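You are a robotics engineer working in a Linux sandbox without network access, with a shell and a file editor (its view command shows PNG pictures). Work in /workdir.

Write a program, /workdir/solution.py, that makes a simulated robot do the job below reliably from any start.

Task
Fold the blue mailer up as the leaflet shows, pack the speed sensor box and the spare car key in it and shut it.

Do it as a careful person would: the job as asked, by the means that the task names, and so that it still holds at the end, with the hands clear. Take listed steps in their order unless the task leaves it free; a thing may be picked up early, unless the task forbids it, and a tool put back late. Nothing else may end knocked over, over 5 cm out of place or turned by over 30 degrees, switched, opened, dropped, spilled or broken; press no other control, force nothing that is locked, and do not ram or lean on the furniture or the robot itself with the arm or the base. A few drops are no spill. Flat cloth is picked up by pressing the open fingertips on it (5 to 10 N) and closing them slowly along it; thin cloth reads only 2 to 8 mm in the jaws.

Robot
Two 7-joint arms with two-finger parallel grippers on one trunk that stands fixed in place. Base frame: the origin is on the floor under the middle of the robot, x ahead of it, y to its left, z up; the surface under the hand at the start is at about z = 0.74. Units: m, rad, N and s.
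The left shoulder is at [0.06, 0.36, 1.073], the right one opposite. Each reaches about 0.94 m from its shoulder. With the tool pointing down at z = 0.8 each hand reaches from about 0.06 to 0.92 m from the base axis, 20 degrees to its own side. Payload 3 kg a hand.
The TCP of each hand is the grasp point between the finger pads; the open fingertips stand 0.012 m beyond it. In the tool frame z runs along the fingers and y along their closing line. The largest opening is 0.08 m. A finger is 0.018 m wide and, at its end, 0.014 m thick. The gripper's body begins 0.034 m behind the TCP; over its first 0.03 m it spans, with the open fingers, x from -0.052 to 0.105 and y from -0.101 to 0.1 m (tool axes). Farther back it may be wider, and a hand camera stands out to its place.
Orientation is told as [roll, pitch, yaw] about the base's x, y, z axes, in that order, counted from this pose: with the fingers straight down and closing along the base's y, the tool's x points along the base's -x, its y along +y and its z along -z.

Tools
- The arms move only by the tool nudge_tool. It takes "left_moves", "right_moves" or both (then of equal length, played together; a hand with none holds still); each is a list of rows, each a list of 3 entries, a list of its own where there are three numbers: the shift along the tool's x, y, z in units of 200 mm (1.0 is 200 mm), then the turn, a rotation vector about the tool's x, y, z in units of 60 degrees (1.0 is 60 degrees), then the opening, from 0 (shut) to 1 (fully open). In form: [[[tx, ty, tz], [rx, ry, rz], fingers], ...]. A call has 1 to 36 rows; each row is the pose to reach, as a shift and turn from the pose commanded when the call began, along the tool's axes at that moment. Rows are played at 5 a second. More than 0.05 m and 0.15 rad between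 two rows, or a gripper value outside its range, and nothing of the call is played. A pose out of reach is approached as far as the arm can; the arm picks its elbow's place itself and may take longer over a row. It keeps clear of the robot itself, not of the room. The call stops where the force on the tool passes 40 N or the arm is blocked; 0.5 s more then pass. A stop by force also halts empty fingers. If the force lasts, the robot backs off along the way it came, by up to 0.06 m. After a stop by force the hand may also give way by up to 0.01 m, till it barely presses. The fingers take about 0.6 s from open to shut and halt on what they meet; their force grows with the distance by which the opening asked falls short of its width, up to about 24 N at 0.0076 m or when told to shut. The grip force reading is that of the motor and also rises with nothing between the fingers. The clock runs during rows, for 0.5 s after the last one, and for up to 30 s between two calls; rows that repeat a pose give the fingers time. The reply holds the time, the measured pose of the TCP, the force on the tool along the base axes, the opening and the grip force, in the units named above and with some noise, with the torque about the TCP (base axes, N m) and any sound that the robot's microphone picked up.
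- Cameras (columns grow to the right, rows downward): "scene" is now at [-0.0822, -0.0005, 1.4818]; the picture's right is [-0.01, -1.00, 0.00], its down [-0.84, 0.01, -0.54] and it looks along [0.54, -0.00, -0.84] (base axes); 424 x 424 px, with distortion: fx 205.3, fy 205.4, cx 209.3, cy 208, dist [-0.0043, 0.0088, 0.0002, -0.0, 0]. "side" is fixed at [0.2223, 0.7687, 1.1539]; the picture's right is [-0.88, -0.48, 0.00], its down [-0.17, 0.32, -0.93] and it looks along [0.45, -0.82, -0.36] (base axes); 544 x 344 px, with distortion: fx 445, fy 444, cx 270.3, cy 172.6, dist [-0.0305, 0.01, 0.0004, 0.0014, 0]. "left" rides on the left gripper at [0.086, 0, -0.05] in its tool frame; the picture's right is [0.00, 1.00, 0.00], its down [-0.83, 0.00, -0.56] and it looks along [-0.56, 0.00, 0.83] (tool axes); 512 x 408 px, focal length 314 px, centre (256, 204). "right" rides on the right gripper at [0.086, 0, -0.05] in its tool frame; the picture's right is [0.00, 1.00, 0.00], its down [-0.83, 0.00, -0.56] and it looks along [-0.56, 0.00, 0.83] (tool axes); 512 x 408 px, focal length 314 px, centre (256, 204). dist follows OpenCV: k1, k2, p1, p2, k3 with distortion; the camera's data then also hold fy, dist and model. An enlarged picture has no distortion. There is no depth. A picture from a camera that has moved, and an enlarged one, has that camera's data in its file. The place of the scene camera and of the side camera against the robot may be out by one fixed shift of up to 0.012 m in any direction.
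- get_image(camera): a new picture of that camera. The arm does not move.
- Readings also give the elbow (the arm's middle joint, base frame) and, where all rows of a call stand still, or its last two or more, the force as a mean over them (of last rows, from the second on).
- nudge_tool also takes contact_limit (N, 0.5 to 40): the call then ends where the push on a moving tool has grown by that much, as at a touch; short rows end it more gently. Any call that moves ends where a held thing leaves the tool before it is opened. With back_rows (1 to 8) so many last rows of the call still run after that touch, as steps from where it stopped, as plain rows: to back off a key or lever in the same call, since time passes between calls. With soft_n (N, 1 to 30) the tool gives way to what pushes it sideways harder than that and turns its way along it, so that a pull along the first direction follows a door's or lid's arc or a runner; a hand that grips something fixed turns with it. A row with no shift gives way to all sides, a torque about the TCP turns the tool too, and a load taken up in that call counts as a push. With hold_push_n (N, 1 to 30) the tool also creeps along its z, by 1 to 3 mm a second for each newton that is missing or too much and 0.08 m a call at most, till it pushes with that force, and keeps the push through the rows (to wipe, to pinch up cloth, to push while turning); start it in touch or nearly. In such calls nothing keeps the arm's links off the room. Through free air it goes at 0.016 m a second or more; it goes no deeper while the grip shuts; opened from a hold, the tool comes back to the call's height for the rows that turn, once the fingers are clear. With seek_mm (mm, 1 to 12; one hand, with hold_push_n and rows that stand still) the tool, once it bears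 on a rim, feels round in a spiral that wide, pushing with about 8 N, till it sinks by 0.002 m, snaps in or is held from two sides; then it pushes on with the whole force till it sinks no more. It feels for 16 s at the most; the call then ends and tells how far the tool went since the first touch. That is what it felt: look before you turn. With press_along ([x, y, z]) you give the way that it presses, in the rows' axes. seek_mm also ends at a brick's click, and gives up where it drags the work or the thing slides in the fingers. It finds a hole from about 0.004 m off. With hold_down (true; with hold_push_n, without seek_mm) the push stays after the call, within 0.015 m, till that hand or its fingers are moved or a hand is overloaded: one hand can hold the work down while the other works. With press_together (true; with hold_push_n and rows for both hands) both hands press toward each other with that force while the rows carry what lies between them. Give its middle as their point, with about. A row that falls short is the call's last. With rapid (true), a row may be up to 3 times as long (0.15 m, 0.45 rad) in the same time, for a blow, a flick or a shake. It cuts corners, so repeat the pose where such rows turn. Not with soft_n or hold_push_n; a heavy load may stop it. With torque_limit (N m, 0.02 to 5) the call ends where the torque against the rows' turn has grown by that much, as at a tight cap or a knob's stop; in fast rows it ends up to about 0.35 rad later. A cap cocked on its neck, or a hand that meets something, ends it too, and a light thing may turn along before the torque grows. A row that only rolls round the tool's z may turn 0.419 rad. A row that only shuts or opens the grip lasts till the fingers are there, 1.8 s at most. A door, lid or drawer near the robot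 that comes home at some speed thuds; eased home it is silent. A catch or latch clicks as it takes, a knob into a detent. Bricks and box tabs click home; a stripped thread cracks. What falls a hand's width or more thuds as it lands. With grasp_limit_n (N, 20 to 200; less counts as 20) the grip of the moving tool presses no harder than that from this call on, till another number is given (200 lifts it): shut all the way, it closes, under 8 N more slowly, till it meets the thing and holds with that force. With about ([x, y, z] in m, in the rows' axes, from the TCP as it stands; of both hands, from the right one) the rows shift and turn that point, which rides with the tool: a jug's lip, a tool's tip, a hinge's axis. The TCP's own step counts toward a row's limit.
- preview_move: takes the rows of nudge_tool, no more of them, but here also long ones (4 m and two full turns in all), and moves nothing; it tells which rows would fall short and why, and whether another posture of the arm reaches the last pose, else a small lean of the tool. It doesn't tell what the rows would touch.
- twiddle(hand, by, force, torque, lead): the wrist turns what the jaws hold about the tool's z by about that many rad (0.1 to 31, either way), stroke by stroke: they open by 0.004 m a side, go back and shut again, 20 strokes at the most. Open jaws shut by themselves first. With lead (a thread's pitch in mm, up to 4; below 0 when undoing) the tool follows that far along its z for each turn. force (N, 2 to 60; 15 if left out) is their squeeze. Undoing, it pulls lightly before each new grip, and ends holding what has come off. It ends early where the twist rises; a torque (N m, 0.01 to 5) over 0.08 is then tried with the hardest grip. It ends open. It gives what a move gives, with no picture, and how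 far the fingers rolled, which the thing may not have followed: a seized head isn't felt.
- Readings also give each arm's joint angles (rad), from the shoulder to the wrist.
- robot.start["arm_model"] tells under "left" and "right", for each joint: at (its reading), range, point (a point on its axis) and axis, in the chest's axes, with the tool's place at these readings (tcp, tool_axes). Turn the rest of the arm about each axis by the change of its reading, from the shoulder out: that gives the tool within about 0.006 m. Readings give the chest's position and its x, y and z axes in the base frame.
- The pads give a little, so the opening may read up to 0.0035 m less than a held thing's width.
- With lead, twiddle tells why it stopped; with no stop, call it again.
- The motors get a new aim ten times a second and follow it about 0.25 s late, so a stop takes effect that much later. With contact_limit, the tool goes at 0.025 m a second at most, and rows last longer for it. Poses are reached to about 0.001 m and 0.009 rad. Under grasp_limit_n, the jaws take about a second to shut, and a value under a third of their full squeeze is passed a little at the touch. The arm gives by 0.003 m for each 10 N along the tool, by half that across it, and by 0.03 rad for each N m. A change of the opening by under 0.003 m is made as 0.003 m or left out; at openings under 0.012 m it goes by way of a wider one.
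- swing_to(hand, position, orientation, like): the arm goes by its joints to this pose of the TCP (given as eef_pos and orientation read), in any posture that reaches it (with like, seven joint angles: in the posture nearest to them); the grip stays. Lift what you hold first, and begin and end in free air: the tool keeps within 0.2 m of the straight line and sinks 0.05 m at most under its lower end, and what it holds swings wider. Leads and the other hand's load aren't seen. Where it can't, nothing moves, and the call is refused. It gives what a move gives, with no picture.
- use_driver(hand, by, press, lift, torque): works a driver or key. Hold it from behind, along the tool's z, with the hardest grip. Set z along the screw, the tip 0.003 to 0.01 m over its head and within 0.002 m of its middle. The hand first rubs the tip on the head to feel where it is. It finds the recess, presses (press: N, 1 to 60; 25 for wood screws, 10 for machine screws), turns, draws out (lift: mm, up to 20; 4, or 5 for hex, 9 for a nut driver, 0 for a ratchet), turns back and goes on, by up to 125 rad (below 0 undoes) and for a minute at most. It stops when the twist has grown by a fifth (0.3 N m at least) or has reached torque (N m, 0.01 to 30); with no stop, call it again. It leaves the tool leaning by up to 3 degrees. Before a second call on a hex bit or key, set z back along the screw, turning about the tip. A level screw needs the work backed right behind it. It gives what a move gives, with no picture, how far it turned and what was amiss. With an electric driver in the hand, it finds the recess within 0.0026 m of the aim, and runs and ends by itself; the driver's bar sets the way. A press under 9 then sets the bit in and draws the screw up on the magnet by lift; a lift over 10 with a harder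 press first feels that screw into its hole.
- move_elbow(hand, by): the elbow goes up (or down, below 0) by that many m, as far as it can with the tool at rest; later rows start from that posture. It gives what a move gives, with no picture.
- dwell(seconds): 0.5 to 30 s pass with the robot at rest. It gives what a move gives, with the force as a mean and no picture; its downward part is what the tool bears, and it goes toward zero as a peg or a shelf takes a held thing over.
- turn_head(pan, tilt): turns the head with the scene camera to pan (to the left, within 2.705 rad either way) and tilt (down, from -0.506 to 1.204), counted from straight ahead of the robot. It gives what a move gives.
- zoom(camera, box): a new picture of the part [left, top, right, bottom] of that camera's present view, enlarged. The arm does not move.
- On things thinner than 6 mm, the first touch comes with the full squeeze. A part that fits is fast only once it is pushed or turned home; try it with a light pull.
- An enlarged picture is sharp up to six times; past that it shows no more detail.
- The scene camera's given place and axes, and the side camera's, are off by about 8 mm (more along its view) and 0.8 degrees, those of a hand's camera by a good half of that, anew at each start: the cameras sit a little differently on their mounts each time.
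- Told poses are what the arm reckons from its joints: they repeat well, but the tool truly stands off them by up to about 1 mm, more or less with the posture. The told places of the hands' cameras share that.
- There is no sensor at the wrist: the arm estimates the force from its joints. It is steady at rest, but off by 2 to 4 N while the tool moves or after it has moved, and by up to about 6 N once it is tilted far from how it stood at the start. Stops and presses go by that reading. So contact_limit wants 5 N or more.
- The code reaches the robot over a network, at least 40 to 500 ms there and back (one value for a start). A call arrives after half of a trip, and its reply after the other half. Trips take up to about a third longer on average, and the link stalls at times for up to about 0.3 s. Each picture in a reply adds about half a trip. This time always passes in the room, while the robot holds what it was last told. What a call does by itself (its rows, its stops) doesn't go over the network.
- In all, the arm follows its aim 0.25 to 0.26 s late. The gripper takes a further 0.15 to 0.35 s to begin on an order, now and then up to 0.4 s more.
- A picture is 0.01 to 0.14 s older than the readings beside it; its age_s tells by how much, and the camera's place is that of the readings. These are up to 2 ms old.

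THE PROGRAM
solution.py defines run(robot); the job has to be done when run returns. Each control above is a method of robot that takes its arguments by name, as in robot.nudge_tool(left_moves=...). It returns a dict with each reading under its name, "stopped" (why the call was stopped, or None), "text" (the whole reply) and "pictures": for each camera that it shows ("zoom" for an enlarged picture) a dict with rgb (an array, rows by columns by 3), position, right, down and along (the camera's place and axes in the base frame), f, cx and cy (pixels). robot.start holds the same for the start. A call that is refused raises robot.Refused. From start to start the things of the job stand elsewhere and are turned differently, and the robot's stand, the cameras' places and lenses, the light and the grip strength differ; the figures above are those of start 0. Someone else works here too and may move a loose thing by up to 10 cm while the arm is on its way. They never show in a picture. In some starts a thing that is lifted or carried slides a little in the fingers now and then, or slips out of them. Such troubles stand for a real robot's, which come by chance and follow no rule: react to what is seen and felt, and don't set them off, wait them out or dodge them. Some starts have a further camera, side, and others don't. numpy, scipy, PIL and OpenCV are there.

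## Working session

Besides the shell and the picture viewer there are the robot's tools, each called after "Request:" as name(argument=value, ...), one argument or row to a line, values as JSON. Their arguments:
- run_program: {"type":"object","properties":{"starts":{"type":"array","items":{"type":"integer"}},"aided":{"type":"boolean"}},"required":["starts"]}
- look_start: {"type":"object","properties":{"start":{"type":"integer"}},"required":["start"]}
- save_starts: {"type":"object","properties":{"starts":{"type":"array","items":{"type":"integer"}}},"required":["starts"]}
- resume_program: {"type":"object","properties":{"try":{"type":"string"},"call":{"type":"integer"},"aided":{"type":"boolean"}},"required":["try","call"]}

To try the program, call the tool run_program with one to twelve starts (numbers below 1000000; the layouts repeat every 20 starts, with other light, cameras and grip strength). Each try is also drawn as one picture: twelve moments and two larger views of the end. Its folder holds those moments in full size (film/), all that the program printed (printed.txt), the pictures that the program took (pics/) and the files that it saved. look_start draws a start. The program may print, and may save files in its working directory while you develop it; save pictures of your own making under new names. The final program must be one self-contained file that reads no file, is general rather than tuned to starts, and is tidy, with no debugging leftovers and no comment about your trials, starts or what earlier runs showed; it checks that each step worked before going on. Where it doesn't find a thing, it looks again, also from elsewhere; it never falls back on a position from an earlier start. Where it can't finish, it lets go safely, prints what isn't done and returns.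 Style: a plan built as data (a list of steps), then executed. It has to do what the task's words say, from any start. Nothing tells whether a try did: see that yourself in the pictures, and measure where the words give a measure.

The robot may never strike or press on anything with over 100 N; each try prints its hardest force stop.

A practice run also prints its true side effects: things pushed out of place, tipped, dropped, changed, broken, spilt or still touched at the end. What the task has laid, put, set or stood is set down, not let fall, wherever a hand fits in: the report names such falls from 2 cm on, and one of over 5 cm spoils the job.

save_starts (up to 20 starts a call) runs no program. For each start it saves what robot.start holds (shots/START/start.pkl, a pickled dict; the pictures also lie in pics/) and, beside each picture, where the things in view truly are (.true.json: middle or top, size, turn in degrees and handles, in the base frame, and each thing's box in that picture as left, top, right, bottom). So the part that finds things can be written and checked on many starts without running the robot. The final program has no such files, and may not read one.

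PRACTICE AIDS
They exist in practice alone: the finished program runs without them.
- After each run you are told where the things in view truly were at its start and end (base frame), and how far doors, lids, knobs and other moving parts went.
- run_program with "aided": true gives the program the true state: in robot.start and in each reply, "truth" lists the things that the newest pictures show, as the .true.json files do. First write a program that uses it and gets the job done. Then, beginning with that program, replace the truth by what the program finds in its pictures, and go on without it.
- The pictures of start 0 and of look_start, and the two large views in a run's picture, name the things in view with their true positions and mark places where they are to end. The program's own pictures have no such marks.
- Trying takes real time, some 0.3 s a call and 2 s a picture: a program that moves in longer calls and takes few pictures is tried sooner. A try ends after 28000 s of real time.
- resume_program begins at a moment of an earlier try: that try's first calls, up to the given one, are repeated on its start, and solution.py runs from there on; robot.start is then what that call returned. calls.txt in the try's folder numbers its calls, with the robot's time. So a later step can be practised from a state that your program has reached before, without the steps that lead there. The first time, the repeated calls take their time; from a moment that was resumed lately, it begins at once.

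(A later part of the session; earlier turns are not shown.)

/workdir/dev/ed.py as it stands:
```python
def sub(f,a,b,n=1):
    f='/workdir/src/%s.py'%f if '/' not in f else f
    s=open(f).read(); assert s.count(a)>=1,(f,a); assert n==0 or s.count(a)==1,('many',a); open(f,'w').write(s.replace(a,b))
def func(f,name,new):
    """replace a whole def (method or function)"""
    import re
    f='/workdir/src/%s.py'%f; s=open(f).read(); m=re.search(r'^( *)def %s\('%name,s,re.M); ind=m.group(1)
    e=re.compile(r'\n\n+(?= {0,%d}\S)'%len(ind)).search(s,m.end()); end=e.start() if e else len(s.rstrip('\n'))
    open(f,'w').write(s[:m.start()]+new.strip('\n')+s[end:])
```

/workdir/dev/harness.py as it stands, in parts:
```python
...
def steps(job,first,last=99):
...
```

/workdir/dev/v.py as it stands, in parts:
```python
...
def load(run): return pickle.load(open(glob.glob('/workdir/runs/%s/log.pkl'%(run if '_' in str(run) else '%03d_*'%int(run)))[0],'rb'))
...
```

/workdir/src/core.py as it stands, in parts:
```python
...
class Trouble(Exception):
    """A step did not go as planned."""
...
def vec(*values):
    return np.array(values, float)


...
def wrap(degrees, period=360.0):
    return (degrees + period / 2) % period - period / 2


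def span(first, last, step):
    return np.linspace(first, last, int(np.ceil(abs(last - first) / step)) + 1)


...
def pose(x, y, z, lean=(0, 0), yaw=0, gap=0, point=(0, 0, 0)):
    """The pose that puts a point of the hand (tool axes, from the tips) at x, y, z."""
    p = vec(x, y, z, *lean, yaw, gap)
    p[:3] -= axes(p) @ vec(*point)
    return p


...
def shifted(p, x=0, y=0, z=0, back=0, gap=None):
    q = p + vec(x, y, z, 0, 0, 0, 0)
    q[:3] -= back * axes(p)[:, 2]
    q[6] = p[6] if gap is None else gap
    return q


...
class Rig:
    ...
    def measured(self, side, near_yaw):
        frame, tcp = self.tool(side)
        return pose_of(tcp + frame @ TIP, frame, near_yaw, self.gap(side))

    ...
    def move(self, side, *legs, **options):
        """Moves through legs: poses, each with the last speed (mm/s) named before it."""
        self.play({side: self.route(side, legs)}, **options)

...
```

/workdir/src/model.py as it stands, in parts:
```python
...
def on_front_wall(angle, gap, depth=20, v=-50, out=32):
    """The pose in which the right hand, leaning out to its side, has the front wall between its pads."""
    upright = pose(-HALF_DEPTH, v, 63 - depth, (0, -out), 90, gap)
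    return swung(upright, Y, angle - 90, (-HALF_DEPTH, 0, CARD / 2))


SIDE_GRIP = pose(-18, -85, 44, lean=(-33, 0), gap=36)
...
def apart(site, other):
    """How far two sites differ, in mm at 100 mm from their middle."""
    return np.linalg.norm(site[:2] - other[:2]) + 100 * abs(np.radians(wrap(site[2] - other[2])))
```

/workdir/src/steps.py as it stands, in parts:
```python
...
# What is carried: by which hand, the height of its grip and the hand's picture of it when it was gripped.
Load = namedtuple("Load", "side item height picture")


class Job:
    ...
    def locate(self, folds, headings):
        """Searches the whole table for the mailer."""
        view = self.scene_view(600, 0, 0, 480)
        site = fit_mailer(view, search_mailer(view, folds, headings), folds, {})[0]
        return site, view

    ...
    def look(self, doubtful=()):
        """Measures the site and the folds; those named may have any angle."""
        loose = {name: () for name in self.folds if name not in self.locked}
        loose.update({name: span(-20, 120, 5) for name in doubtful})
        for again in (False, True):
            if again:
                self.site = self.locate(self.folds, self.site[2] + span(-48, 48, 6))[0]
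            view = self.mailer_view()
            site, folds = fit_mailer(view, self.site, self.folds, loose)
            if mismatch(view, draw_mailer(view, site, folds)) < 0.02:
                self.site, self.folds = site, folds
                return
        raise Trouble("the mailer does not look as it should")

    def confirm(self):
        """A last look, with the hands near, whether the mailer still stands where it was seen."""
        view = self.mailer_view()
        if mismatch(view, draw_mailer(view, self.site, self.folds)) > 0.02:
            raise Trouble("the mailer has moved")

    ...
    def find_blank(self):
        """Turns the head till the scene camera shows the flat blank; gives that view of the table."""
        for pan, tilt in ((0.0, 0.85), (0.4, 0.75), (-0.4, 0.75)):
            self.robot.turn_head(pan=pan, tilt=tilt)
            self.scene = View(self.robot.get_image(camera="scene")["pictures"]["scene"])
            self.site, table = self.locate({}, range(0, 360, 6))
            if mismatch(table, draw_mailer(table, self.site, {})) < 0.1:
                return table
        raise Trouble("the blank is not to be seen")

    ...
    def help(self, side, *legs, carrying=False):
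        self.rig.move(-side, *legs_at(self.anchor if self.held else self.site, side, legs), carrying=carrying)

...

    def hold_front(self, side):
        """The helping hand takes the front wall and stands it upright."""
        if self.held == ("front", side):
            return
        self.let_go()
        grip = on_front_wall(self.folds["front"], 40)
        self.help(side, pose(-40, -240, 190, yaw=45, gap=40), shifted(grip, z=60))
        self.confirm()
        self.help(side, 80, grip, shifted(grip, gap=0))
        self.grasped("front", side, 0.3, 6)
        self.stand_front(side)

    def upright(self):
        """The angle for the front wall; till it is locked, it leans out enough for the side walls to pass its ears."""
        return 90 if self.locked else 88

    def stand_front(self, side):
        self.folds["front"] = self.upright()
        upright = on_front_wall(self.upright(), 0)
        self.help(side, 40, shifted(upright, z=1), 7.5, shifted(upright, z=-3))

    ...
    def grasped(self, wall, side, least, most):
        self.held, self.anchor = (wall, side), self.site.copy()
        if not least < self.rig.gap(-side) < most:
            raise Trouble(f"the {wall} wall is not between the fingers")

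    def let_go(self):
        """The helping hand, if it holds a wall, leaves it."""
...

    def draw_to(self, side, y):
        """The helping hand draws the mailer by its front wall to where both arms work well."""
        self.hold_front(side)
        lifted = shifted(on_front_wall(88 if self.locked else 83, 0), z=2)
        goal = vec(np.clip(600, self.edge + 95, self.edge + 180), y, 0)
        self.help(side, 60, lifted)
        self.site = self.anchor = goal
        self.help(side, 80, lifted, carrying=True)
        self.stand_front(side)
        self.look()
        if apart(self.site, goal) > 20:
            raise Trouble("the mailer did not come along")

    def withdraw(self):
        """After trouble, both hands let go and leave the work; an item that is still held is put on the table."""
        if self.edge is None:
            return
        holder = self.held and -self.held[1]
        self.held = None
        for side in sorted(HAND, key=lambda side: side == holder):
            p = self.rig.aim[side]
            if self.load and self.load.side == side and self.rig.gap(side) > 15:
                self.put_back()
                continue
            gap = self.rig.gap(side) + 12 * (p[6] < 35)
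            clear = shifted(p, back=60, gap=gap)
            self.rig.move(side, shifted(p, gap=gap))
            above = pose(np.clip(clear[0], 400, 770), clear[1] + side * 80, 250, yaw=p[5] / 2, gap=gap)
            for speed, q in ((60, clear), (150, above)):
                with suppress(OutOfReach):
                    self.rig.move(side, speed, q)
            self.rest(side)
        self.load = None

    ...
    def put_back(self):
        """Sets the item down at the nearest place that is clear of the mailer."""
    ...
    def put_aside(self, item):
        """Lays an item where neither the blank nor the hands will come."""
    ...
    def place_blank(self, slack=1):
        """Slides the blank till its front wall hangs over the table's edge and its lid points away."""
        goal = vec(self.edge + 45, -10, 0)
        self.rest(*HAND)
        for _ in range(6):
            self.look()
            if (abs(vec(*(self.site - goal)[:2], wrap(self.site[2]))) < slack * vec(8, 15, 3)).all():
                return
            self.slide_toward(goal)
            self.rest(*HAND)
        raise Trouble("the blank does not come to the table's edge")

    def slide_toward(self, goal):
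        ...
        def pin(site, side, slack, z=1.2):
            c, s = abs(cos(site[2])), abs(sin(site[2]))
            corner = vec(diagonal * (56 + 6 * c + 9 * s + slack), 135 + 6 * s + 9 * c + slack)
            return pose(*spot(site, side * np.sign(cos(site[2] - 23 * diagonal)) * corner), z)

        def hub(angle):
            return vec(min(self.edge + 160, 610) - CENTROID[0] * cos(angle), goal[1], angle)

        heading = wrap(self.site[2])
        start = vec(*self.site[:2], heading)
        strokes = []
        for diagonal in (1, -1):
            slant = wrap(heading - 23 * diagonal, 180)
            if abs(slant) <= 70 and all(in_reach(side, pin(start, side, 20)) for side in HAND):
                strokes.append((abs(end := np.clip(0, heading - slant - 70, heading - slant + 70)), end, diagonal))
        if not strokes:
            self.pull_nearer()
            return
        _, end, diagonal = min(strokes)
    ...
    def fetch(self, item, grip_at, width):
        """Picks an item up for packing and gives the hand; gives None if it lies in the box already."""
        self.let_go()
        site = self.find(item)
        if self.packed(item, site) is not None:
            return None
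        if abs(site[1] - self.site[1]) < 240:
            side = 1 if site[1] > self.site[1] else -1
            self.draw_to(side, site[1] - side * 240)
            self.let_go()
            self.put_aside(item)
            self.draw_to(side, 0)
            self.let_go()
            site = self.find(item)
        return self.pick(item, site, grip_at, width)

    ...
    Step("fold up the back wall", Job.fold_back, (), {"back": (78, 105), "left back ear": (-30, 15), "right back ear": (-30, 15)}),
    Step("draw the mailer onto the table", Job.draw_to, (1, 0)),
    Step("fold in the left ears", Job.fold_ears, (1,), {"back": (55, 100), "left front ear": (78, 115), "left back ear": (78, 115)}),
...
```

```bash
cd /workdir && cat src/model.py src/vision.py
```

```text
# ---------------------------------------------------------------- the mailer
# Its frame lies in the middle of the floor panel: u toward the lid, v to the left.
CARD = 3.0
HALF_DEPTH = 51.5
CENTROID = vec(55, 0)                     # of the flat blank

Item = namedtuple("Item", "name size colour")
SENSOR = Item("speed sensor box", (100, 40, 20), "green")
KEY = Item("spare car key", (68, 36, 16), "black")


def rect(u0, u1, v0, v1):
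    return [(u0, v0), (u1, v0), (u1, v1), (u0, v1)]


def mailer_panels():
    """For each panel of the flat blank: its parent, a point and the axis of its crease, its outline."""
    panels = {
        "floor": (None, None, None, rect(-51.5, 51.5, -88.2, 88.2)),
        "front": ("floor", (-51.5, 0), Y, rect(-113, -51.5, -84.7, 84.7)),
        "back": ("floor", (51.5, 0), -Y, rect(51.5, 112, -84.7, 84.7)),
        "lid": ("back", (112, 0), -Y, rect(112, 212, -77, 77)),
        "flap": ("lid", (212, 0), -Y, [(212, -72), (247, -72), (260, -67), (266.5, -54),
                                       (266.5, 54), (260, 67), (247, 72), (212, 72)]),
    }
    ear = [(53.2, 84.7), (110, 84.7), (110, 107), (94.5, 132), (53.2, 132)]
    wing = [(114, 77), (120, 95), (135, 113), (158, 128), (188, 128), (207, 77)]
    for side, name in HAND.items():
        for part, parent, crease, outline in (
                ("front ear", "front", 84.7, [(-u, v) for u, v in ear]),
                ("back ear", "back", 84.7, ear),
                ("wing", "lid", 77, wing),
                ("outer", "floor", 88.2, rect(-52.5, 52.5, 88.2, 149.5)),
                ("top", name + " outer", 149.5, rect(-48, 48, 149.5, 156)),
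                ("inner", name + " top", 156, [(-48, 156), (48, 156), (45.5, 215.5), (-45.5, 215.5)])):
            panels[f"{name} {part}"] = (parent, (0, side * crease), side * X, [(u, side * v) for u, v in outline])
    return panels


PANELS = mailer_panels()


def panel_frames(folds):
    """Rotation and shift that take each panel from the flat blank to its folded place."""
    frames = {}
    for name, (parent, point, axis, _) in PANELS.items():
        if parent is None:
            frames[name] = np.eye(3), np.zeros(3)
            continue
        spin, pivot = turn(axis, folds.get(name, 0)), vec(*point, CARD / 2)
        outer_spin, outer_shift = frames[parent]
        frames[name] = outer_spin @ spin, outer_shift + outer_spin @ (pivot - spin @ pivot)
    return frames


def touching(point, normal, lean=(0, 0), yaw=0, gap=0, finger=0):
    """The pose in which a fingertip (finger 1 or -1; 0 for both) touches a face at point."""
    way = axes(pose(0, 0, 0, lean, yaw)).T @ normal
    half_width = 7 if finger else 14 + gap / 2
    depth = 6 * abs(way[0]) + 3 * np.hypot(way[0], way[2]) + half_width * abs(way[1]) + 12 * max(way[2], 0)
    return pose(*(point + depth * normal), lean, yaw, gap, point=(0, finger * (gap / 2 + 7), -3))


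def behind(folds, panel, u, v, **hand):
    """The pose in which a fingertip touches the outer face of a panel at u, v of the flat blank."""
    spin, shift = panel_frames(folds)[panel]
    return touching(spin @ vec(u, v, 0) + shift, -spin[:, 2], **hand)


def blend(first, last, share):
    share = np.clip(share, 0, 1)
    return vec(*first) * (1 - share) + vec(*last) * share


def on_front_wall(angle, gap, depth=20, v=-50, out=32):
    """The pose in which the right hand, leaning out to its side, has the front wall between its pads."""
    upright = pose(-HALF_DEPTH, v, 63 - depth, (0, -out), 90, gap)
    return swung(upright, Y, angle - 90, (-HALF_DEPTH, 0, CARD / 2))


SIDE_GRIP = pose(-18, -85, 44, lean=(-33, 0), gap=36)


def spot(site, point):
    """Where a point of the frame at site lies on the table."""
    return site[:2] + turn(Z, site[2])[:2, :2] @ point


def within(site, point):
    """Where a point of the table lies in the frame at site."""
    return (point[:2] - site[:2]) @ turn(Z, site[2])[:2, :2]


def apart(site, other):
    """How far two sites differ, in mm at 100 mm from their middle."""
    return np.linalg.norm(site[:2] - other[:2]) + 100 * abs(np.radians(wrap(site[2] - other[2])))

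# ---------------------------------------------------------------- seeing
# Things are measured by drawing them as a camera would see them and
# adjusting the drawing till it covers the right colours in the picture.
WOOD = vec(125, 100, 73)                  # the table top under white light
MAP_CORNER, MAP_SIZE = vec(250, -560), vec(760, 1120)
FINE = 2                                  # drawings have this many pixels to one of the picture


class View:
    """A picture, sorted by colour, with its camera and the part of it that the arms leave free."""

    def __init__(self, picture, error=np.zeros(6), limbs=(), rows=None):
        rgb = cv2.GaussianBlur(picture["rgb"][:rows].astype(np.float32), (0, 0), 0.6)
        warm = rgb[..., 0] > 1.3 * rgb[..., 2] + 4
        if warm.mean() < 0.02:
            raise Trouble("the table is not in view")
        red, green, blue = cv2.split((rgb * WOOD / np.median(rgb[warm], 0)).astype(np.float32))
        cool = (blue - red) / (blue + red + 12)
        self.blue = np.clip((cool - 0.09) / 0.16, 0, 1) * (blue > green)
        self.wood = np.clip((-cool - 0.05) / 0.12, 0, 1)
        self.foreign = (1 - self.wood) * (1 - self.blue)
        self.green = (green > 1.25 * red + 4) & (green > blue)
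        self.light = green
        self.picture = picture
        self.correct(error)
        hidden = self.canvas()
        for *ends, radius in limbs:
            beads = np.linspace(*ends, 12)
            for centre, depth in zip(self.project(beads), (beads - self.eye) @ self.frame[2]):
                if depth > radius:
                    cv2.circle(hidden, tuple(map(int, FINE * centre)), int(FINE * radius * picture["f"] / depth), 255, -1)
        self.free = 1 - self.shrunk(hidden)

    def correct(self, error):
        """Puts the camera off its told place by error: a shift and a turn in its own axes."""
        told = np.array([self.picture[key] for key in ("right", "down", "along")])
        self.eye = 1000 * vec(*self.picture["position"]) - TABLE + error[:3] @ told
        self.frame = turn(error[3:], 1) @ told

    def project(self, points):
        local = (points - self.eye) @ self.frame.T
        return local[..., :2] / np.maximum(local[..., 2:], 1) * self.picture["f"] + (self.picture["cx"], self.picture["cy"])

    def leave_out(self, other, layer):
        """Disregards what a layer marks in another view from the same place."""
        rows, columns = np.indices(self.blue.shape) + 0.5
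        rays = np.dstack([columns - self.picture["cx"], rows - self.picture["cy"], np.full(rows.shape, self.picture["f"])])
        pixels = other.project(self.eye + rays @ self.frame) - 0.5
        self.free *= 1 - cv2.remap(layer, pixels.astype(np.float32), None, cv2.INTER_LINEAR)

    def canvas(self):
        return np.zeros(FINE * np.array(self.blue.shape), np.uint8)

    def shrunk(self, canvas):
        return cv2.resize(canvas, self.blue.shape[::-1], interpolation=cv2.INTER_AREA).astype(np.float32) / 255

    def paint(self, canvas, points, value):
        """Fills the outline of a convex body."""
        corners = np.round(16 * (FINE * self.project(points) - 0.5)).astype(np.int32)
        cv2.fillConvexPoly(canvas, cv2.convexHull(corners), value, shift=4)

    def from_above(self, layer, step, height=0):
        """A layer of the picture as a map of the table, with x down its rows and y along them."""
        x, y = np.meshgrid(*[np.arange(0, size, step) for size in MAP_SIZE], indexing="ij")
        pixels = self.project(np.dstack([x + MAP_CORNER[0], y + MAP_CORNER[1], np.full(x.shape, height)])) - 0.5
        return cv2.remap(layer.astype(np.float32), pixels.astype(np.float32), None, cv2.INTER_LINEAR)


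def cut_edges():
    """For each panel, short pieces of its rim that are no creases: their ends and outward normals."""
    outlines = {name: np.array(panel[3], np.float32) for name, panel in PANELS.items()}
    edges = {}
    for name, outline in outlines.items():
        pieces = []
        for first, last in zip(outline, np.roll(outline, -1, 0)):
            length = np.linalg.norm(last - first)
            normal = vec(last[1] - first[1], first[0] - last[0]) / length
            normal *= np.sign(normal @ (first - outline.mean(0)))
            ends = np.linspace(first, last, int(length / 8) + 2)
            for a, b in zip(ends, ends[1:]):
                beyond = tuple(map(float, (a + b) / 2 + 0.5 * normal))
                if all(cv2.pointPolygonTest(other, beyond, False) < 0 for other in outlines.values()):
                    pieces.append([(*a, 0), (*b, 0), (*b, CARD), (*a, CARD), (*normal, 0)])
        edges[name] = np.array(pieces).reshape(-1, 5, 3)
    return edges


CUT_EDGES = cut_edges()


def draw_mailer(view, site, folds):
    """Where the view shows blue card: on the panels, but not on their cut edges."""
    canvas, heading = view.canvas(), turn(Z, site[2])
    frames = {name: (heading @ spin, heading @ shift + (site[0], site[1], 0))
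              for name, (spin, shift) in panel_frames(folds).items()}
    pieces = []
    for name, (spin, shift) in frames.items():
        corners = np.array([(u, v, w) for u, v in PANELS[name][3] for w in (0, CARD)]) @ spin.T + shift
        view.paint(canvas, np.maximum(corners, (-np.inf, -np.inf, CARD)), 255)
        own = CUT_EDGES[name] @ spin.T
        own[:, :4] += shift
        pieces.append(own[np.einsum("ij,ij->i", own[:, 4], view.eye - own[:, 0]) > 0])
    pieces = np.concatenate(pieces)
    middles = pieces[:, :4].mean(1) + 0.5 * pieces[:, 4]
    shown = np.ones(len(pieces), bool)
    for name, (spin, shift) in frames.items():
        near, far = (middles - shift) @ spin - CARD / 2 * Z, (view.eye - shift) @ spin - CARD / 2 * Z
        crossing = near[:, :2] + (far - near)[:, :2] * near[:, 2:] / (near[:, 2:] - far[2])
        outline = np.array(PANELS[name][3])
        along, out = np.roll(outline, -1, 0) - outline, crossing[:, None] - outline
        hand = along[:, 0] * out[..., 1] - along[:, 1] * out[..., 0]
        shown &= ~((near[:, 2] * far[2] < 0) & ((hand > 0).all(1) | (hand < 0).all(1)))
    for piece in pieces[shown]:
        view.paint(canvas, piece[:4], 0)
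    return view.shrunk(canvas)


def draw_block(view, site, size):
    canvas = view.canvas()
    corners = np.array([(x, y, z) for x in (-0.5, 0.5) for y in (-0.5, 0.5) for z in (0, 1)]) * size
    view.paint(canvas, corners @ turn(Z, site[2]).T + (site[0], site[1], 0), 255)
    return view.shrunk(canvas)


def align(differences, guess, spread, nudge, scales=(8, 4, 2, 1)):
    """The values near guess (within about spread) that make the difference pictures smallest.

    A change of a value by its nudge moves the drawing by about a pixel."""
    def misfit(values, scale):
        small = [cv2.resize(image, None, fx=1 / scale, fy=1 / scale, interpolation=cv2.INTER_AREA)
                 for image in differences(values)]
        return np.concatenate([scale * cv2.GaussianBlur(image, (0, 0), 1).ravel() for image in small]
                              + [2 * (values - guess) / spread])

    values = guess.copy()
    for scale in scales:
        for _ in range(4):
            steps = np.diag(nudge * scale / 2)
            slopes = sparse.vstack([sparse.csr_matrix(misfit(values + step, scale) - misfit(values - step, scale)) / 2
                                    for step in steps])
            change = -np.linalg.solve((slopes @ slopes.T).toarray(), slopes @ misfit(values, scale))
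            values = values + np.clip(change, -4, 4) @ steps
            if abs(change).max() < 0.5:
                break
    return values


def search_mailer(view, folds, headings):
    """The rough site of the mailer anywhere on the table."""
    step, reach, middle = 4, 70, vec(590, 0)
    row, column = ((middle - MAP_CORNER) / step).astype(int)
    table = np.pad(view.from_above((2 * view.blue - 1) * view.free, step), reach)
    found = []
    for heading in headings:
        drawing = view.from_above(draw_mailer(view, (*middle, heading), folds), step)
        pattern = drawing[row - reach:row + reach + 1, column - reach:column + reach + 1]
        _, score, _, place = cv2.minMaxLoc(cv2.matchTemplate(table, pattern, cv2.TM_CCORR))
        found.append((score, *(MAP_CORNER + step * vec(*place[::-1])), heading))
    return vec(*max(found)[1:])


def mismatch(view, drawing):
    """The share of a drawing that lies on bare wood."""
    return (drawing * view.wood * view.free).sum() / max((drawing * view.free).sum(), 1)


def fit_mailer(view, site, folds, loose):
    """The site and the folds that fit the view; loose maps each fold in doubt to the angles that it may have."""
    names = list(loose)

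    def differences(values):
        drawing = draw_mailer(view, values[:3], {**folds, **dict(zip(names, values[3:]))})
        return [(drawing - view.blue) * view.free]

    values = vec(*site, *[folds.get(name, 0) for name in names])
    spread, nudge = vec(30, 30, 10, *[10] * len(names)), vec(1, 1, 0.4, *[1] * len(names))
    for scales in ((8, 4), (2, 1)):
        for index, name in enumerate(names, 3):
            trials = [np.where(np.arange(len(values)) == index, angle, values) for angle in (values[index], *loose[name])]
            values = min(trials, key=lambda trial: (cv2.GaussianBlur(differences(trial)[0], (0, 0), 2) ** 2).sum())
        values = align(differences, values, spread, nudge, scales)
    return values[:3], {**folds, **dict(zip(names, values[3:]))}


def other_blue(view, site):
    """What is blue in a view of the flat blank without being the blank, such as the leaflet's drawings."""
    blank = cv2.dilate(draw_mailer(view, site, {}), np.ones((9, 9), np.uint8))
    return cv2.dilate(np.float32((view.blue > 0.2) & (blank == 0)), np.ones((3, 3), np.uint8))


def find_edge(view):
    """The x of the table's front edge: where its dark face ends and its top begins."""
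    wood, light = view.from_above(view.wood, 1), view.from_above(view.light, 1)
    blue = view.from_above(view.blue, 1)
    edges = []
    for y in range(-360, 360, 40):
        strip = np.s_[:, int(y - MAP_CORNER[1]):int(y - MAP_CORNER[1]) + 40]
        start = np.argmax(np.convolve(wood[strip].mean(1) > 0.6, np.ones(40), "valid") > 39)
        if start and blue[strip][start - 10:start + 50].max() < 0.5:
            rise = np.gradient(np.median(light[strip], 1))[start + 6:start + 40]
            edges.append((y + 20, MAP_CORNER[0] + start + 6 + np.argmax(rise)))
    if len(edges) < 5:
        raise Trouble("the table's edge is not in view")
    return theilslopes(*np.array(edges).T[::-1], method="joint").intercept


def find_item(view, item, edge):
    """The site of an item that the view shows on the table or in the mailer, else None."""
    step, height = 2, item.size[2] / 2
    spots = view.from_above(view.foreign * view.free, step, height) > 0.5
    spots[:int((edge + 10 - MAP_CORNER[0]) / step)] = False
    spots = cv2.morphologyEx(spots.astype(np.uint8), cv2.MORPH_OPEN, np.ones((7, 7), np.uint8))
    green, dark = view.from_above(view.green, step, height), view.from_above(view.light < 70, step, height)
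    count, labels = cv2.connectedComponents(spots)
    found = []
    for label in range(1, count):
        patch = labels == label
        (x, y), sides, angle = cv2.minAreaRect((np.argwhere(patch) * step + MAP_CORNER).astype(np.float32))
        doubt = abs(max(sides) - item.size[0] - 3) + abs(min(sides) - item.size[1] - 5)
        colour = "green" if green[patch].mean() > 0.12 else "black" if dark[patch].mean() > 0.4 else None
        if doubt < 28 and colour == item.colour:
            found.append((doubt, x, y, angle + 90 * (sides[1] > sides[0])))
    if not found:
        return None
    return align(lambda site: [(draw_block(view, site, item.size) - view.foreign) * view.free],
                 vec(*min(found)[1:]), vec(20, 20, 20), vec(1, 1, 1.5), (4, 2, 1))


def slippage(before, now):
    """How far a thing has moved along the pads from one picture of the hand that holds it to another."""
    def patch(picture, margin):
        top, left, bottom, right = (picture["f"] * vec(0.33, -0.15, 0.55, 0.15) + 2 * [picture["cy"], picture["cx"]]).astype(int)
        grey = cv2.GaussianBlur(picture["rgb"].mean(2, dtype=np.float32), (0, 0), 1.5)
        return grey[top - margin:bottom + margin, left:right]

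    reach, distance = 25, 95
    likeness = cv2.matchTemplate(patch(now, reach), patch(before, 0), cv2.TM_CCOEFF_NORMED)
    return abs(np.argmax(likeness) - reach) * distance / now["f"]


def calibrate(views, sites):
    """How each camera sits off its told place, from its views of the flat blank and the sites seen in them."""
    cameras, site = list(views), sites["left"]
    guess = [site] + [vec(*views[name][0].frame @ (*(site - sites[name])[:2], 0), 0, 0, 0) for name in cameras]
    spread = [vec(20, 20, 5)] + [vec(6, 6, 8, 0.6, 0.6, 0.6) * (2 if name == "scene" else 1) for name in cameras]
    nudge = [vec(1, 1, 0.4)] + [vec(1, 1, 3, 0.1, 0.1, 0.4) for name in cameras]

    @lru_cache(maxsize=12)
    def seen_by(name, site, error):
        for view in views[name]:
            view.correct(vec(*error))
        return [(draw_mailer(view, site, {}) - view.blue) * view.free for view in views[name]]

    def differences(values):
        for name, error in zip(cameras, values[3:].reshape(-1, 6)):
            yield from seen_by(name, tuple(values[:3]), tuple(error))

    values = align(differences, *map(np.concatenate, (guess, spread, nudge)))
    site, errors = values[:3], dict(zip(cameras, values[3:].reshape(-1, 6)))
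    for name, error in errors.items():
        for view in views[name]:
            view.correct(error)
            if mismatch(view, draw_mailer(view, site, {})) > 0.008:
                raise Trouble("the cameras disagree on where the blank lies")
    return site, errors
```

```bash
cd /workdir && cat dev/mk.py dev/fault.py dev/rep.py dev/dry.py; ls dev
```

```text
"""mk.py 'python body of test(job)' | file.py  [run mark]: builds solution.py = src parts + harness + experiment"""
import sys,pickle,glob,os
s=''.join(open('/workdir/src/%s.py'%n).read() for n in('core','model','vision','steps'))+open('/workdir/dev/harness.py').read()
if len(sys.argv)>2:
    d=glob.glob('/workdir/runs/%s'%(sys.argv[2] if '_' in sys.argv[2] else '%03d_*'%int(sys.argv[2])))[0]
    n,blob=pickle.load(open(d+'/state.pkl','rb'))[sys.argv[3]]; print('resume',os.path.basename(d),'call',n)
    s=s.replace('RESUME=None','RESUME=%r'%blob).replace('NCALL=0','NCALL=%d'%n)
s+=open(sys.argv[1]).read() if os.path.exists(sys.argv[1]) else 'def test(job):\n    '+sys.argv[1]+'\n'
compile(s,'solution.py','exec'); open('/workdir/solution.py','w').write(s)
# injects one stop per step (first attempt) at a random slow row
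import random
def test(job):
    QUIET[0]=True
    rnd=random.Random(int(1e4*abs(job.robot.start['left_eef_pos'][0]))+SEED); play=job.rig.play; st={}
    def p(paths,*a,**o):
        i=NOW[1]; n=max(map(len,paths.values()))
        if i in STEPS and i not in st: st[i]=rnd.randint(3,STEPS[i])
        if st.get(i,0)>0 and sys._getframe(2).f_code.co_name not in('rest','withdraw','look_inside','view_from'):
            if st[i]<=n:
                k=st[i]; st[i]=0; play({s:v[:k] for s,v in paths.items()},*a,**o)
                for s in paths: job.rig.settle(s) if np.linalg.norm(job.rig.lag(s))<0.8 else None
                raise Trouble('injected in %s row %d/%d'%([f.name for f in traceback.extract_stack() if f.name not in('p','move','work','help','both','move_both')][-1],k,n))
            st[i]-=n
        return play(paths,*a,**o)
    job.rig.play=p
    steps(job,FIRST,LAST)
SEED=0; FIRST,LAST=0,99
STEPS={4:40,5:90,6:85,7:85,8:40,9:110,10:110,11:45,12:160,13:160,14:90,15:70,16:60,17:75,18:85,19:45,20:90}
"""rep.py run: compact report of each start of a run"""
exec(open('/workdir/dev/arms.py').read())
import re,os
for d in sorted(glob.glob('/workdir/runs/%s*'%sys.argv[1])):
    print('##',os.path.basename(d))
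    if os.path.exists(d+'/log.pkl'):
        L=pickle.load(open(d+'/log.pkl','rb')); c={}; f={}
        for e in L:
            if e[0]=='q':
                c[e[2]]=min(c.get(e[2],(999,)),clear(np.array(e[3]),np.array(e[4]))); f[e[2]]=max(f.get(e[2],0),np.linalg.norm(e[5]),np.linalg.norm(e[6]))
        print(' clear',' '.join('%s:%d%s'%(k,v[0],v[1][0]+v[2][0]) for k,v in c.items() if v[0]<30),' force',' '.join('%s:%.0f'%kv for kv in f.items() if kv[1]>25))
        print(' grip',' '.join('%s:%.0f/%.1f'%(k,*max((e[7+h],1e3*e[9+h]) for e in L if e[0]=='q' and e[2]==k for h in(0,1))) for k in(2,3,8,12,14,16) if k in c))
    out=[]
    for l in open(d+'/detail.txt'):
        m=re.match(r'== (\d+) \S+ t(\d+) n\d+ (.*)\| (.*) \| j1',l)
        if m and int(m[1]) in(4,5,6,7,11,13,19,20): out.append('%s[%s%s]'%(m[1],m[3].strip() if int(m[1]) not in(4,) else '',' @'+m[4] if int(m[1]) in(4,7,20) else ''))
        elif l.startswith('    | speed') : last=l.strip()
        elif l.startswith('   fit'):
            m=re.match(r'   fit mis (\S+) err \[(.*)\](.*)',l)
            if m and out:
                e=vec(*m[2].split())
                if float(m[1])>0.012 or abs(e[:2]).max()>3 or abs(e[2])>1.3: out.append('{%s}'%l.strip()[4:60])
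        elif l.startswith(('   confirm','   edge')): out.append('{%s}'%l.strip())
    print(' ',' '.join(out))
"""dry run of the steps: poses only"""
exec(open('/workdir/dev/arms.py').read()); exec(open('/workdir/src/steps.py').read())
import types
mismatch=slippage=lambda *a:0
draw_block=lambda *a:None
class FR(Rig):
    def squeeze(s,h): return 20
    def __init__(s): s.aim={h:pose(500,h*360,210,gap=40) for h in HAND}; s.clicks=0; s.rec=[]; s.g=3
    def play(s,paths,*a,**o):
        for i in range(max(map(len,paths.values()))):
            for h,r in paths.items(): s.aim[h]=r[min(i,len(r)-1)].copy()
            s.rec.append((s.tag,dict(s.aim)))
        s.clicks+=1; return True
    def swing(s,h,p,elbow_out=.35): s.aim[h]=p; s.rec.append(('home',(h,elbow_out)))
    def wait(s,t): pass
    def gap(s,h): return s.g
class FJ(Job):
    def __init__(s,edge):
        s.rig=FR(); s.edge=edge; s.folds={}; s.locked=set(); s.held=s.load=s.anchor=None; s.site=vec(edge+45,-10,0); s.items={}
    def look(s,*a): pass
    def confirm(s): pass
    def hand_picture(s,h): return None
    def hand_view(s,h,**k): return types.SimpleNamespace(foreign=0)
    def find(s,item): s.rig.g=item.size[1] if item is SENSOR else 68; return vec(s.edge+210,440,0) if item is SENSOR else vec(s.edge+90,-440,0)
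    def sensor_corners(s): s.rig.g=3; s.look_inside(1); return np.ones((4,2))
    def pick(s,item,site,grip_at,width):
        global find_item; find_item=lambda *a:site; r=Job.pick(s,item,site,grip_at,width); s.rig.g=3; return r
    def place_blank(s,slack=1): s.rest(*HAND)
AFTER={5:dict(back=41),6:dict(front=77),7:dict(back=87),9:dict(back=70),11:dict(back=87),17:dict(lid=0),19:dict(flap=60)}
def dry(edge,first=5,last=21):
    j=FJ(edge)
    for i,st in list(enumerate(PLAN))[5:last]:
        j.rig.tag=i
        try: st.action(j,*st.arguments)
        except (AttributeError,TypeError,Trouble) as e:
            if i not in(16,20): raise
        j.folds.update(AFTER.get(i,{}))
    return [r for r in j.rig.rec if r[0]=='home' or r[0]>=first]
def stretch(h,q):
    k=skel(h,q); return np.linalg.norm(k['wrist']-k['sh'])
def check(rec,every=2,home=lambda h,a=.35:vec(-a,-.15,a,2.5,0,.8,0)):
    q={h:home(h) for h in HAND}; res={}; last={}
    for n,(tag,aim) in enumerate(rec):
        if tag=='home': q[aim[0]]=home(*aim); last.pop(aim[0],0); continue
        if n%every: continue
        r=res.setdefault(tag,dict(far=(0,),near=(999,),j6=(9,),clear=(999,),err=(0,)))
        for h in HAND:
            if h in last and (last[h]==aim[h]).all(): continue
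            last[h]=aim[h]; q[h],e=joints(h,[aim[h]],q[h])[0]; d=stretch(h,q[h]); P=tuple(aim[h][:6].round().astype(int).tolist())
            r['far']=max(r['far'],(round(d),P)); r['near']=min(r['near'],(round(d),P)); r['j6']=min(r['j6'],(round(q[h][5],2),P)); r['err']=max(r['err'],(round(e*1e3),P))
        if abs(aim[1][1]-aim[-1][1])<400: r['clear']=min(r['clear'],clear(q[1],q[-1]))
    for t,r in res.items():
        print(t,PLAN[t].action.__name__,'far',r['far'] if r['far'][0]>690 else r['far'][0],'near',r['near'] if r['near'][0]<270 else r['near'][0],'j6',r['j6'] if r['j6'][0]<-.4 else float(r['j6'][0]),'clear',r['clear'],'ERR %s'%(r['err'],) if r['err'][0] else '')
if __name__=='__main__':
    for e in sys.argv[1:]: print('edge',e); check(dry(float(e)))
arms.py
chk.py
dry.py
e1.py
e2.py
e3.py
e4.py
ed.py
fault.py
geo.py
harness.py
kin.py
lib0.py
mk.py
mont.py
ortho_all.py
refit.py
rep.py
v.py
vdata.py
x.py
x1.py
x10.py
x11.py
x12.py
x13.py
x14.py
x2.py
x20.py
x21.py
x3.py
x30.py
x31.py
x32.py
x33.py
x4.py
x5.py
x6.py
x69.py
x7.py
x8.py
x9.py
```

```bash
cd /workdir && cat > /tmp/e.py <<'EOF'
exec(open('/workdir/dev/ed.py').read())
sub('steps','''self.site = self.locate(self.folds, self.site[2] + span(-48, 48, 6))[0]''',
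 '''self.site = self.locate(self.folds, self.site[2] + (span(-48, 48, 6) if self.folds else ALL_ROUND))[0]''')
sub('steps','''self.site, self.folds = site, folds
''','''self.site, self.folds = vec(*site[:2], wrap(site[2])), folds
''')
sub('steps','self.locate({}, range(0, 360, 6))','self.locate({}, ALL_ROUND)')
sub('vision','''FINE = 2 ''','''ALL_ROUND = np.arange(-180, 180, 6)
FINE = 2 ''')
sub('steps','''        heading = wrap(self.site[2])
        start = vec(*self.site[:2], heading)
''','''        start, heading = self.site, self.site[2]
''')
sub('steps','''if (abs(vec(*(self.site - goal)[:2], wrap(self.site[2]))) < slack * vec(8, 15, 3)).all():''','''if (abs(self.site - goal) < slack * vec(8, 15, 3)).all():''')
func('steps','hold_front','''    def station(self, y=0):
        """The site at which both arms work well on the raised mailer."""
        return vec(np.clip(600, self.edge + 80, self.edge + 180), y, 0)

    def hold_front(self, side, y=0):
        """The helping hand takes the front wall, draws the mailer to its station and stands the wall upright."""
        if self.held != ("front", side):
            self.let_go()
            grip = on_front_wall(self.folds["front"], 40)
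            self.help(side, pose(-40, -240, 190, yaw=45, gap=40), shifted(grip, z=60))
            self.confirm()
            self.help(side, 80, grip, shifted(grip, gap=0))
            self.grasped("front", side, 0.3, 6)
            self.stand_front(side)
        goal = self.station(y)
        if apart(self.site, goal) > ASTRAY:
            lifted = shifted(on_front_wall(88 if self.locked else 83, 0), z=2)
            self.help(side, 60, lifted)
            self.site = self.anchor = goal
            self.help(side, 80, lifted, carrying=True)
            self.stand_front(side)
            self.look()
            if apart(self.site, goal) > ASTRAY:
                raise Trouble("the mailer did not come along")

    def recentre(self, side):
        """Leaves the mailer at its station, with the hands off it."""
        self.let_go()
        if apart(self.site, self.station()) > ASTRAY:
            self.hold_front(side)
            self.let_go()
''')
s=open('/workdir/src/steps.py').read()
a=s.index('    def draw_to(self'); b=s.index('    def withdraw(self')
open('/workdir/src/steps.py','w').write(s[:a]+s[b:])
sub('steps','''            return
        self.let_go()
        self.help(side, shifted(SIDE_GRIP, y=-70''','''            return
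        self.recentre(side)
        self.help(side, shifted(SIDE_GRIP, y=-70''')
sub('steps','''            self.draw_to(side, site[1] - side * 240)
            self.let_go()
            self.put_aside(item)
            self.draw_to(side, 0)
            self.let_go()
            site''','''            self.hold_front(side, site[1] - side * 240)
            self.let_go()
            self.put_aside(item)
            self.recentre(side)
            site''')
sub('steps','''gives None if it lies in the box already."""
        self.let_go()
''','''gives None if it lies in the box already."""
        self.recentre(1)
''')
sub('steps','Job.draw_to, (1, 0))','Job.hold_front, (1,))')
sub('steps','''        self.let_go()
        lid, flap = self.folds["lid"] + 5''','''        if self.folds["lid"] < 20:
            self.recentre(side)
        lid, flap = self.folds["lid"] + 5''')
sub('steps','''            p = self.rig.aim[side]
            if self.load and self.load.side == side and self.rig.gap(side) > 15:
                self.put_back()
                continue
            gap = self.rig.gap(side) + 12 * (p[6] < 35)
            clear = shifted(p, back=60, gap=gap)
            self.rig.move(side, shifted(p, gap=gap))
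''','''            if self.load and self.load.side == side and self.rig.gap(side) > 15:
                self.put_back()
                continue
            *_, yaw, asked = self.rig.aim[side]
            p = self.rig.measured(side, yaw)
            gap = p[6] + 12 * (asked < 35)
            clear = shifted(p, back=60, gap=gap)
            self.rig.move(side, 40, shifted(p, gap=asked), shifted(p, gap=gap))
''')
sub('steps','yaw=p[5] / 2, gap=gap)','yaw=yaw / 2, gap=gap)')
sub('steps','''Load = namedtuple("Load", "side item height picture")
''','''Load = namedtuple("Load", "side item height picture")
ASTRAY = 20                               # how far the mailer may stand off its station
''')
EOF
python3 /tmp/e.py && grep -n "draw_to" src/*.py dev/harness.py dev/dry.py; cat dev/harness.py | head -120; python3 dev/dry.py 408 525
```

```text
# ---------------- dev harness
import pickle,sys,time,traceback
np.set_printoptions(precision=1,suppress=True,linewidth=200)
RESUME=None
NCALL=0
NOW=[None,'']
TRUTH={}; LOG=[]; MARKS={}
import builtins
QUIET=[False]; DETAIL=open('detail.txt','w')
def print(*a):
    line=' '.join(map(str,a)); DETAIL.write(line+'\n'); DETAIL.flush()
    if not QUIET[0] or line.startswith(('Trouble','HALT','marks','   at','Not done','The mailer')): builtins.print(line)
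Rig.force=lambda s,h:vec(*s.reading.get(HAND[h]+"_mean force",s.reading[HAND[h]+"_contact_force"]))
Rig.lag=lambda s,h:s.measured(h,s.aim[h][5])[:3]-s.aim[h][:3]
class Spy:
    def __init__(s,r): s.r=r; s.Refused=r.Refused; s.start=r.start; s.clock=r.start.get('clock',0); s.n=NCALL; s.note(r.start)
    def note(s,r):
        s.clock=r.get('clock',s.clock); 'left_joint angles' in r and LOG.append(('q',s.n,NOW[1],r['left_joint angles'],r['right_joint angles'],r['left_contact_force'],r['right_contact_force'],r['left_finger_force'],r['right_finger_force'],r['left_opening'],r['right_opening'])); t=r.get('truth')
        if t:
            for x in (t['things'] if isinstance(t,dict) else t): TRUTH[x['name'].replace('blue mailer ','')]=x
    def __getattr__(s,n):
        def f(**k):
            r=getattr(s.r,n)(**k); s.n+=1; s.note(r)
            for l in (r.get('text') or '').splitlines():
                if 'heard' in l or 'out of reach' in l: print('   [%d] %s'%(s.n,l.strip()[:150]))
            if r.get('stopped'): print('   [%d] stopped: %s'%(s.n,r['stopped'][:150]))
            return r
        return f
NAMES={'front':'front wall','back':'back wall','lid':'lid','flap':'tuck flap'}; SHORT={k:k for k in NAMES}
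for _s,_n in(('L','left'),('R','right')):
    for _k,_p,_v in(('fear','front ear','front ear'),('bear','back ear','back ear'),('wing','wing','lid wing'),('outer','outer','outer wall'),('top','top','wall top'),('inner','inner','inner wall')): NAMES[_n+' '+_p]=_n+' '+_v; SHORT[_n+' '+_p]=_k+_s
def true_angles(): return {k:TRUTH[v]['now'] for k,v in NAMES.items() if v in TRUTH}
def true_site():
    m=TRUTH['blue mailer']; return vec(1e3*m['centre'][0],1e3*m['centre'][1],wrap(m['yaw']+90))
def dsite(a,b,per=360): return np.r_[a[:2]-b[:2],wrap(a[2]-b[2],per)]
def tell(job,tag,side=None):
    r=job.rig; s='%s t%.0f n%d '%(tag,job.robot.clock,job.robot.n)
    if TRUTH:
        m=TRUTH['blue mailer']; s+=' '.join('%s %.0f'%(SHORT[k],v) for k,v in true_angles().items() if abs(v)>=2 and k not in job.locked)+' | %.0f %.0f %.0f'%tuple(true_site())+(' tilt%s'%m['tilt'] if m['tilt'] else '')
    else: s+=' '.join('%s %.0f'%(SHORT[k],v) for k,v in job.folds.items() if k not in job.locked)+' | %s'%job.site
    s+=' | j1 %.1f %.1f'%tuple(r.reading[n+'_joint angles'][0] for n in HAND.values())
    for h in ([side] if side else []): s+=' | lag %s F %s gap %.1f'%(r.lag(h),np.round(r.force(h)),r.gap(h))
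    print(s)
def items(job,tag):
    m=true_site(); s=tag
    for n in('speed sensor box','spare car key'):
        t=TRUTH[n]; c=turn(Z,-m[2])@(1e3*vec(*t['centre'])-vec(m[0],m[1],740)); s+=' | %s %s yaw %.0f tilt %s'%(n[:5],np.round(c),wrap(t['yaw']-m[2]-90,180),t['tilt'])
    print(s)
def snap(job,name,cam='side',at=(0,0,50),rad=170):
    c=job.robot.get_image(camera=cam)['pictures'][cam]
    P=(placed(job.site,pose(*at))[:3]+TABLE)/1e3; d=P-c['position']; z=d@c['along']; u=vec(c['cx']+c['f']*(d@c['right'])/z,c['cy']+c['f']*(d@c['down'])/z)
    H,W=c['rgb'].shape[:2]; r=min(rad/1e3*c['f']/z,H/2); rx=r*W/H; x0=np.clip(u[0]-rx,0,W-2*rx); y0=np.clip(u[1]-r,0,H-2*r)
    p=job.robot.zoom(camera=cam,box=[int(b) for b in(x0,y0,x0+2*rx,y0+2*r)])['pictures']['zoom']
    cv2.imwrite(name+'.png',p['rgb'][:,:,::-1])
_init=View.__init__
def _vinit(s,picture,error=np.zeros(6),limbs=(),rows=None):
    limbs=list(limbs); s.args=dict(picture={k:v for k,v in picture.items() if k!='rgb'},png=cv2.imencode('.png',picture['rgb'])[1],error=error,limbs=limbs,rows=rows,truth=dict(TRUTH),step=NOW[1],n=NOW[0].robot.n); _init(s,picture,error,limbs,rows)
View.__init__=_vinit
_fit=fit_mailer
def fit_mailer(view,site,folds,loose):
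    out=_fit(view,site,folds,loose); LOG.append(('fit',view.args,site.copy(),dict(folds),loose,out))
    s='   fit mis %.3f'%mismatch(view,draw_mailer(view,*out))
    if TRUTH: a=true_angles(); s+=' err %s '%dsite(out[0],true_site())+' '.join('%s %.0f'%(SHORT[k],out[1][k]-a[k]) for k in loose if k in a)
    print(s); return out
_find=find_item
def find_item(view,item,edge):
    out=_find(view,item,edge); LOG.append(('item',view.args,tuple(item),edge,out)); t=TRUTH.get(item.name)
    print('   item',item.name[:5],out if out is None or not t else 'err %s'%dsite(out,vec(1e3*t['centre'][0],1e3*t['centre'][1],t['yaw']),180)); return out
_cal=calibrate
def calibrate(views,sites):
    LOG.append(('cal',{k:[v.args for v in w] for k,w in views.items()},sites)); t=time.process_time(); out=_cal(views,sites)
    print('   cal %.1fs'%(time.process_time()-t),dsite(out[0],true_site()) if TRUTH else out[0],*out[1].values()); return out
def packdrop(b):
    return b and (b[0].eye,b[0].frame,{k:b[0].picture[k] for k in('f','cx','cy')},cv2.imencode('.png',np.uint8(255*b[1]))[1])
def unpackdrop(b):
    if not b: return None
    v=View.__new__(View); v.eye,v.frame,v.picture=b[:3]; return v,np.float32(cv2.imdecode(b[3],0))/255
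def mark(job,name):
    MARKS[name]=(job.robot.n,pickle.dumps(dict(backdrop=packdrop(job.backdrop),table=job.rig.table,aim=job.rig.aim,truth=TRUTH,reading={k:v for k,v in job.rig.reading.items() if k not in('pictures','truth','text','arm_model')},**{k:v for k,v in job.__dict__.items() if k not in('rig','robot','scene','backdrop') and (k!='load' or not v)})))
    pickle.dump(MARKS,open('state.pkl','wb'))
def steps(job,first,last=99):
    for i,step in list(enumerate(PLAN))[first:last]:
        mark(job,str(i)); NOW[1]=i
        try: ok=carry_out(job,step)
        finally: tell(job,'== %d %s'%(i,step.action.__name__))
        if not ok: raise Trouble('gave up')
        if i==0: print('   edge %.0f'%job.edge)
        if i==1: print('   edge level %.1f %.1f'%tuple(t[2]-740 for t in job.rig.table.values()))
        if TRUTH and 'pack' in step.aim or 'settle' in step.aim and TRUTH: job.robot.get_image(camera='scene'); items(job,'   ')
def run(robot):
    robot=Spy(robot); job=Job(robot); NOW[0]=job
    if RESUME:
        st=pickle.loads(RESUME); job.rig.aim=st.pop('aim'); job.rig.table=st.pop('table',job.rig.table); t=st.pop('truth'); TRUTH.update({**t,**TRUTH}); job.rig.reading={**st.pop('reading'),**{k:v for k,v in robot.start.items() if k!='pictures'}}; job.__dict__.update(st); job.backdrop=unpackdrop(st.get('backdrop'))
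        job.scene=View(robot.get_image(camera='scene')['pictures']['scene'],job.errors['scene'])
    try: test(job)
    except Exception as e:
        print('HALT',repr(e)[:200])
        if not isinstance(e,(Trouble,robot.Refused)): traceback.print_exc()
        else: print('   at',[(f.name,f.lineno) for f in traceback.extract_tb(e.__traceback__)][-4:])
        robot.get_image(camera='scene')
        for h in HAND: tell(job,'halt',h)
        if job.site is not None:
            snap(job,'halt_scene','scene',rad=230)
            try: snap(job,'halt_side',rad=230)
            except robot.Refused: pass
    mark(job,'end'); pickle.dump(LOG,open('log.pkl','wb')); print('marks',' '.join('%s:%d'%(k,v[0]) for k,v in MARKS.items()))
def traced(job,cam='side',at=(60,0,30),rad=230,every=1,hands=(1,-1)):
    """snapshot + truth after every play"""
    play=job.rig.play; k=[0]
    def p(paths,*a,**o):
        r=play(paths,*a,**o); k[0]+=1
        if k[0]%every==0: snap(job,'t%02d'%k[0],cam,at,rad)
        else: job.robot.get_image(camera='scene')
        tell(job,'  t%02d'%k[0],list(paths)[0]); return r
    job.rig.play=p
def chopped(job,rows=6,cam=None,at=(20,0,110),rad=130,when=lambda paths,o:True):
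    """truth (and a snapshot) every few rows"""
    play=job.rig.play; k=[0]
edge 408
5 raise_back far 599 near 296 j6 -0.06 clear (18, 'cam', 'l7') 
6 fold_front far 467 near (269, (314, 92, 33, -35, 0, 0)) j6 0.12 clear (13, 'palm', 'cam') 
7 fold_back far 597 near 333 j6 0.04 clear (19, 'palm', 'cap') 
8 hold_front far 473 near 278 j6 0.21 clear (999,) 
9 fold_ears far 563 near 369 j6 0.16 clear (75, 'cap', 'cap') 
10 fold_ears far 575 near 369 j6 0.1 clear (79, 'palm', 'palm') 
11 stand_back far 676 near 403 j6 0.78 clear (86, 'cap', 'cam') 
12 fold_side far 514 near 373 j6 0.08 clear (32, 'palm', 'palm') 
13 fold_side far 514 near 373 j6 0.14 clear (34, 'palm', 'palm') 
14 pack_sensor far 531 near 373 j6 0.16 clear (191, 'palm', 'palm') 
15 settle_sensor far 628 near 373 j6 0.15 clear (999,) 
16 pack_key far 549 near 358 j6 0.2 clear (182, 'palm', 'palm') 
17 fold_wing far 624 near 373 j6 0.1 clear (53, 'palm', 'l7') 
18 fold_wing far 623 near 324 j6 0.1 clear (8, 'palm', 'cam') 
19 fold_flap far 635 near 373 j6 0.74 clear (88, 'l7', 'cam') 
20 shut far 680 near 373 j6 0.41 clear (27, 'cap', 'l7') 
edge 525
5 raise_back far (695, (808, 27, 84, 0, 68, 0)) near 399 j6 0.17 clear (18, 'cam', 'l7') 
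6 fold_front far 564 near 352 j6 -0.01 clear (12, 'palm', 'cam') 
7 fold_back far (707, (817, 28, 76, 0, 30, 0)) near 437 j6 0.24 clear (74, 'palm', 'cap') 
8 hold_front far 487 near 379 j6 -0.26 clear (999,) 
9 fold_ears far 577 near 410 j6 0.17 clear (79, 'palm', 'palm') 
10 fold_ears far 589 near 410 j6 0.11 clear (79, 'palm', 'palm') 
11 stand_back far (692, (764, -40, 200, 0, 0, 0)) near 487 j6 0.83 clear (100, 'l7', 'palm') 
12 fold_side far 529 near 446 j6 0.1 clear (34, 'palm', 'palm') 
13 fold_side far 530 near 424 j6 0.15 clear (32, 'palm', 'palm') 
14 pack_sensor far 566 near 424 j6 0.17 clear (201, 'palm', 'palm') 
15 settle_sensor far 643 near 424 j6 0.16 clear (999,) 
16 pack_key far 560 near 446 j6 0.39 clear (189, 'palm', 'palm') 
17 fold_wing far 636 near 435 j6 -0.03 clear (53, 'palm', 'l7') 
18 fold_wing far 638 near 383 j6 0.02 clear (8, 'palm', 'cam') 
19 fold_flap far 659 near 487 j6 0.83 clear (88, 'l7', 'cam') 
20 shut far (694, (651, 15, 221, 21, 0, 90)) near 402 j6 0.28 clear (36, 'cap', 'l7') 
```

```bash
cd /workdir && cat > /tmp/e.py <<'EOF'
exec(open('/workdir/dev/ed.py').read())
sub('steps','''        if self.folds["lid"] < 20:
            self.recentre(side)''','''        self.let_go()
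        if self.folds["lid"] < 20:
            self.recentre(side)''')
EOF
python3 /tmp/e.py; sed -i 's/^SEED=0/SEED=1/' dev/fault.py; python3 dev/mk.py dev/fault.py; cp -r src keep/src_086
```

```text
(no output)
```

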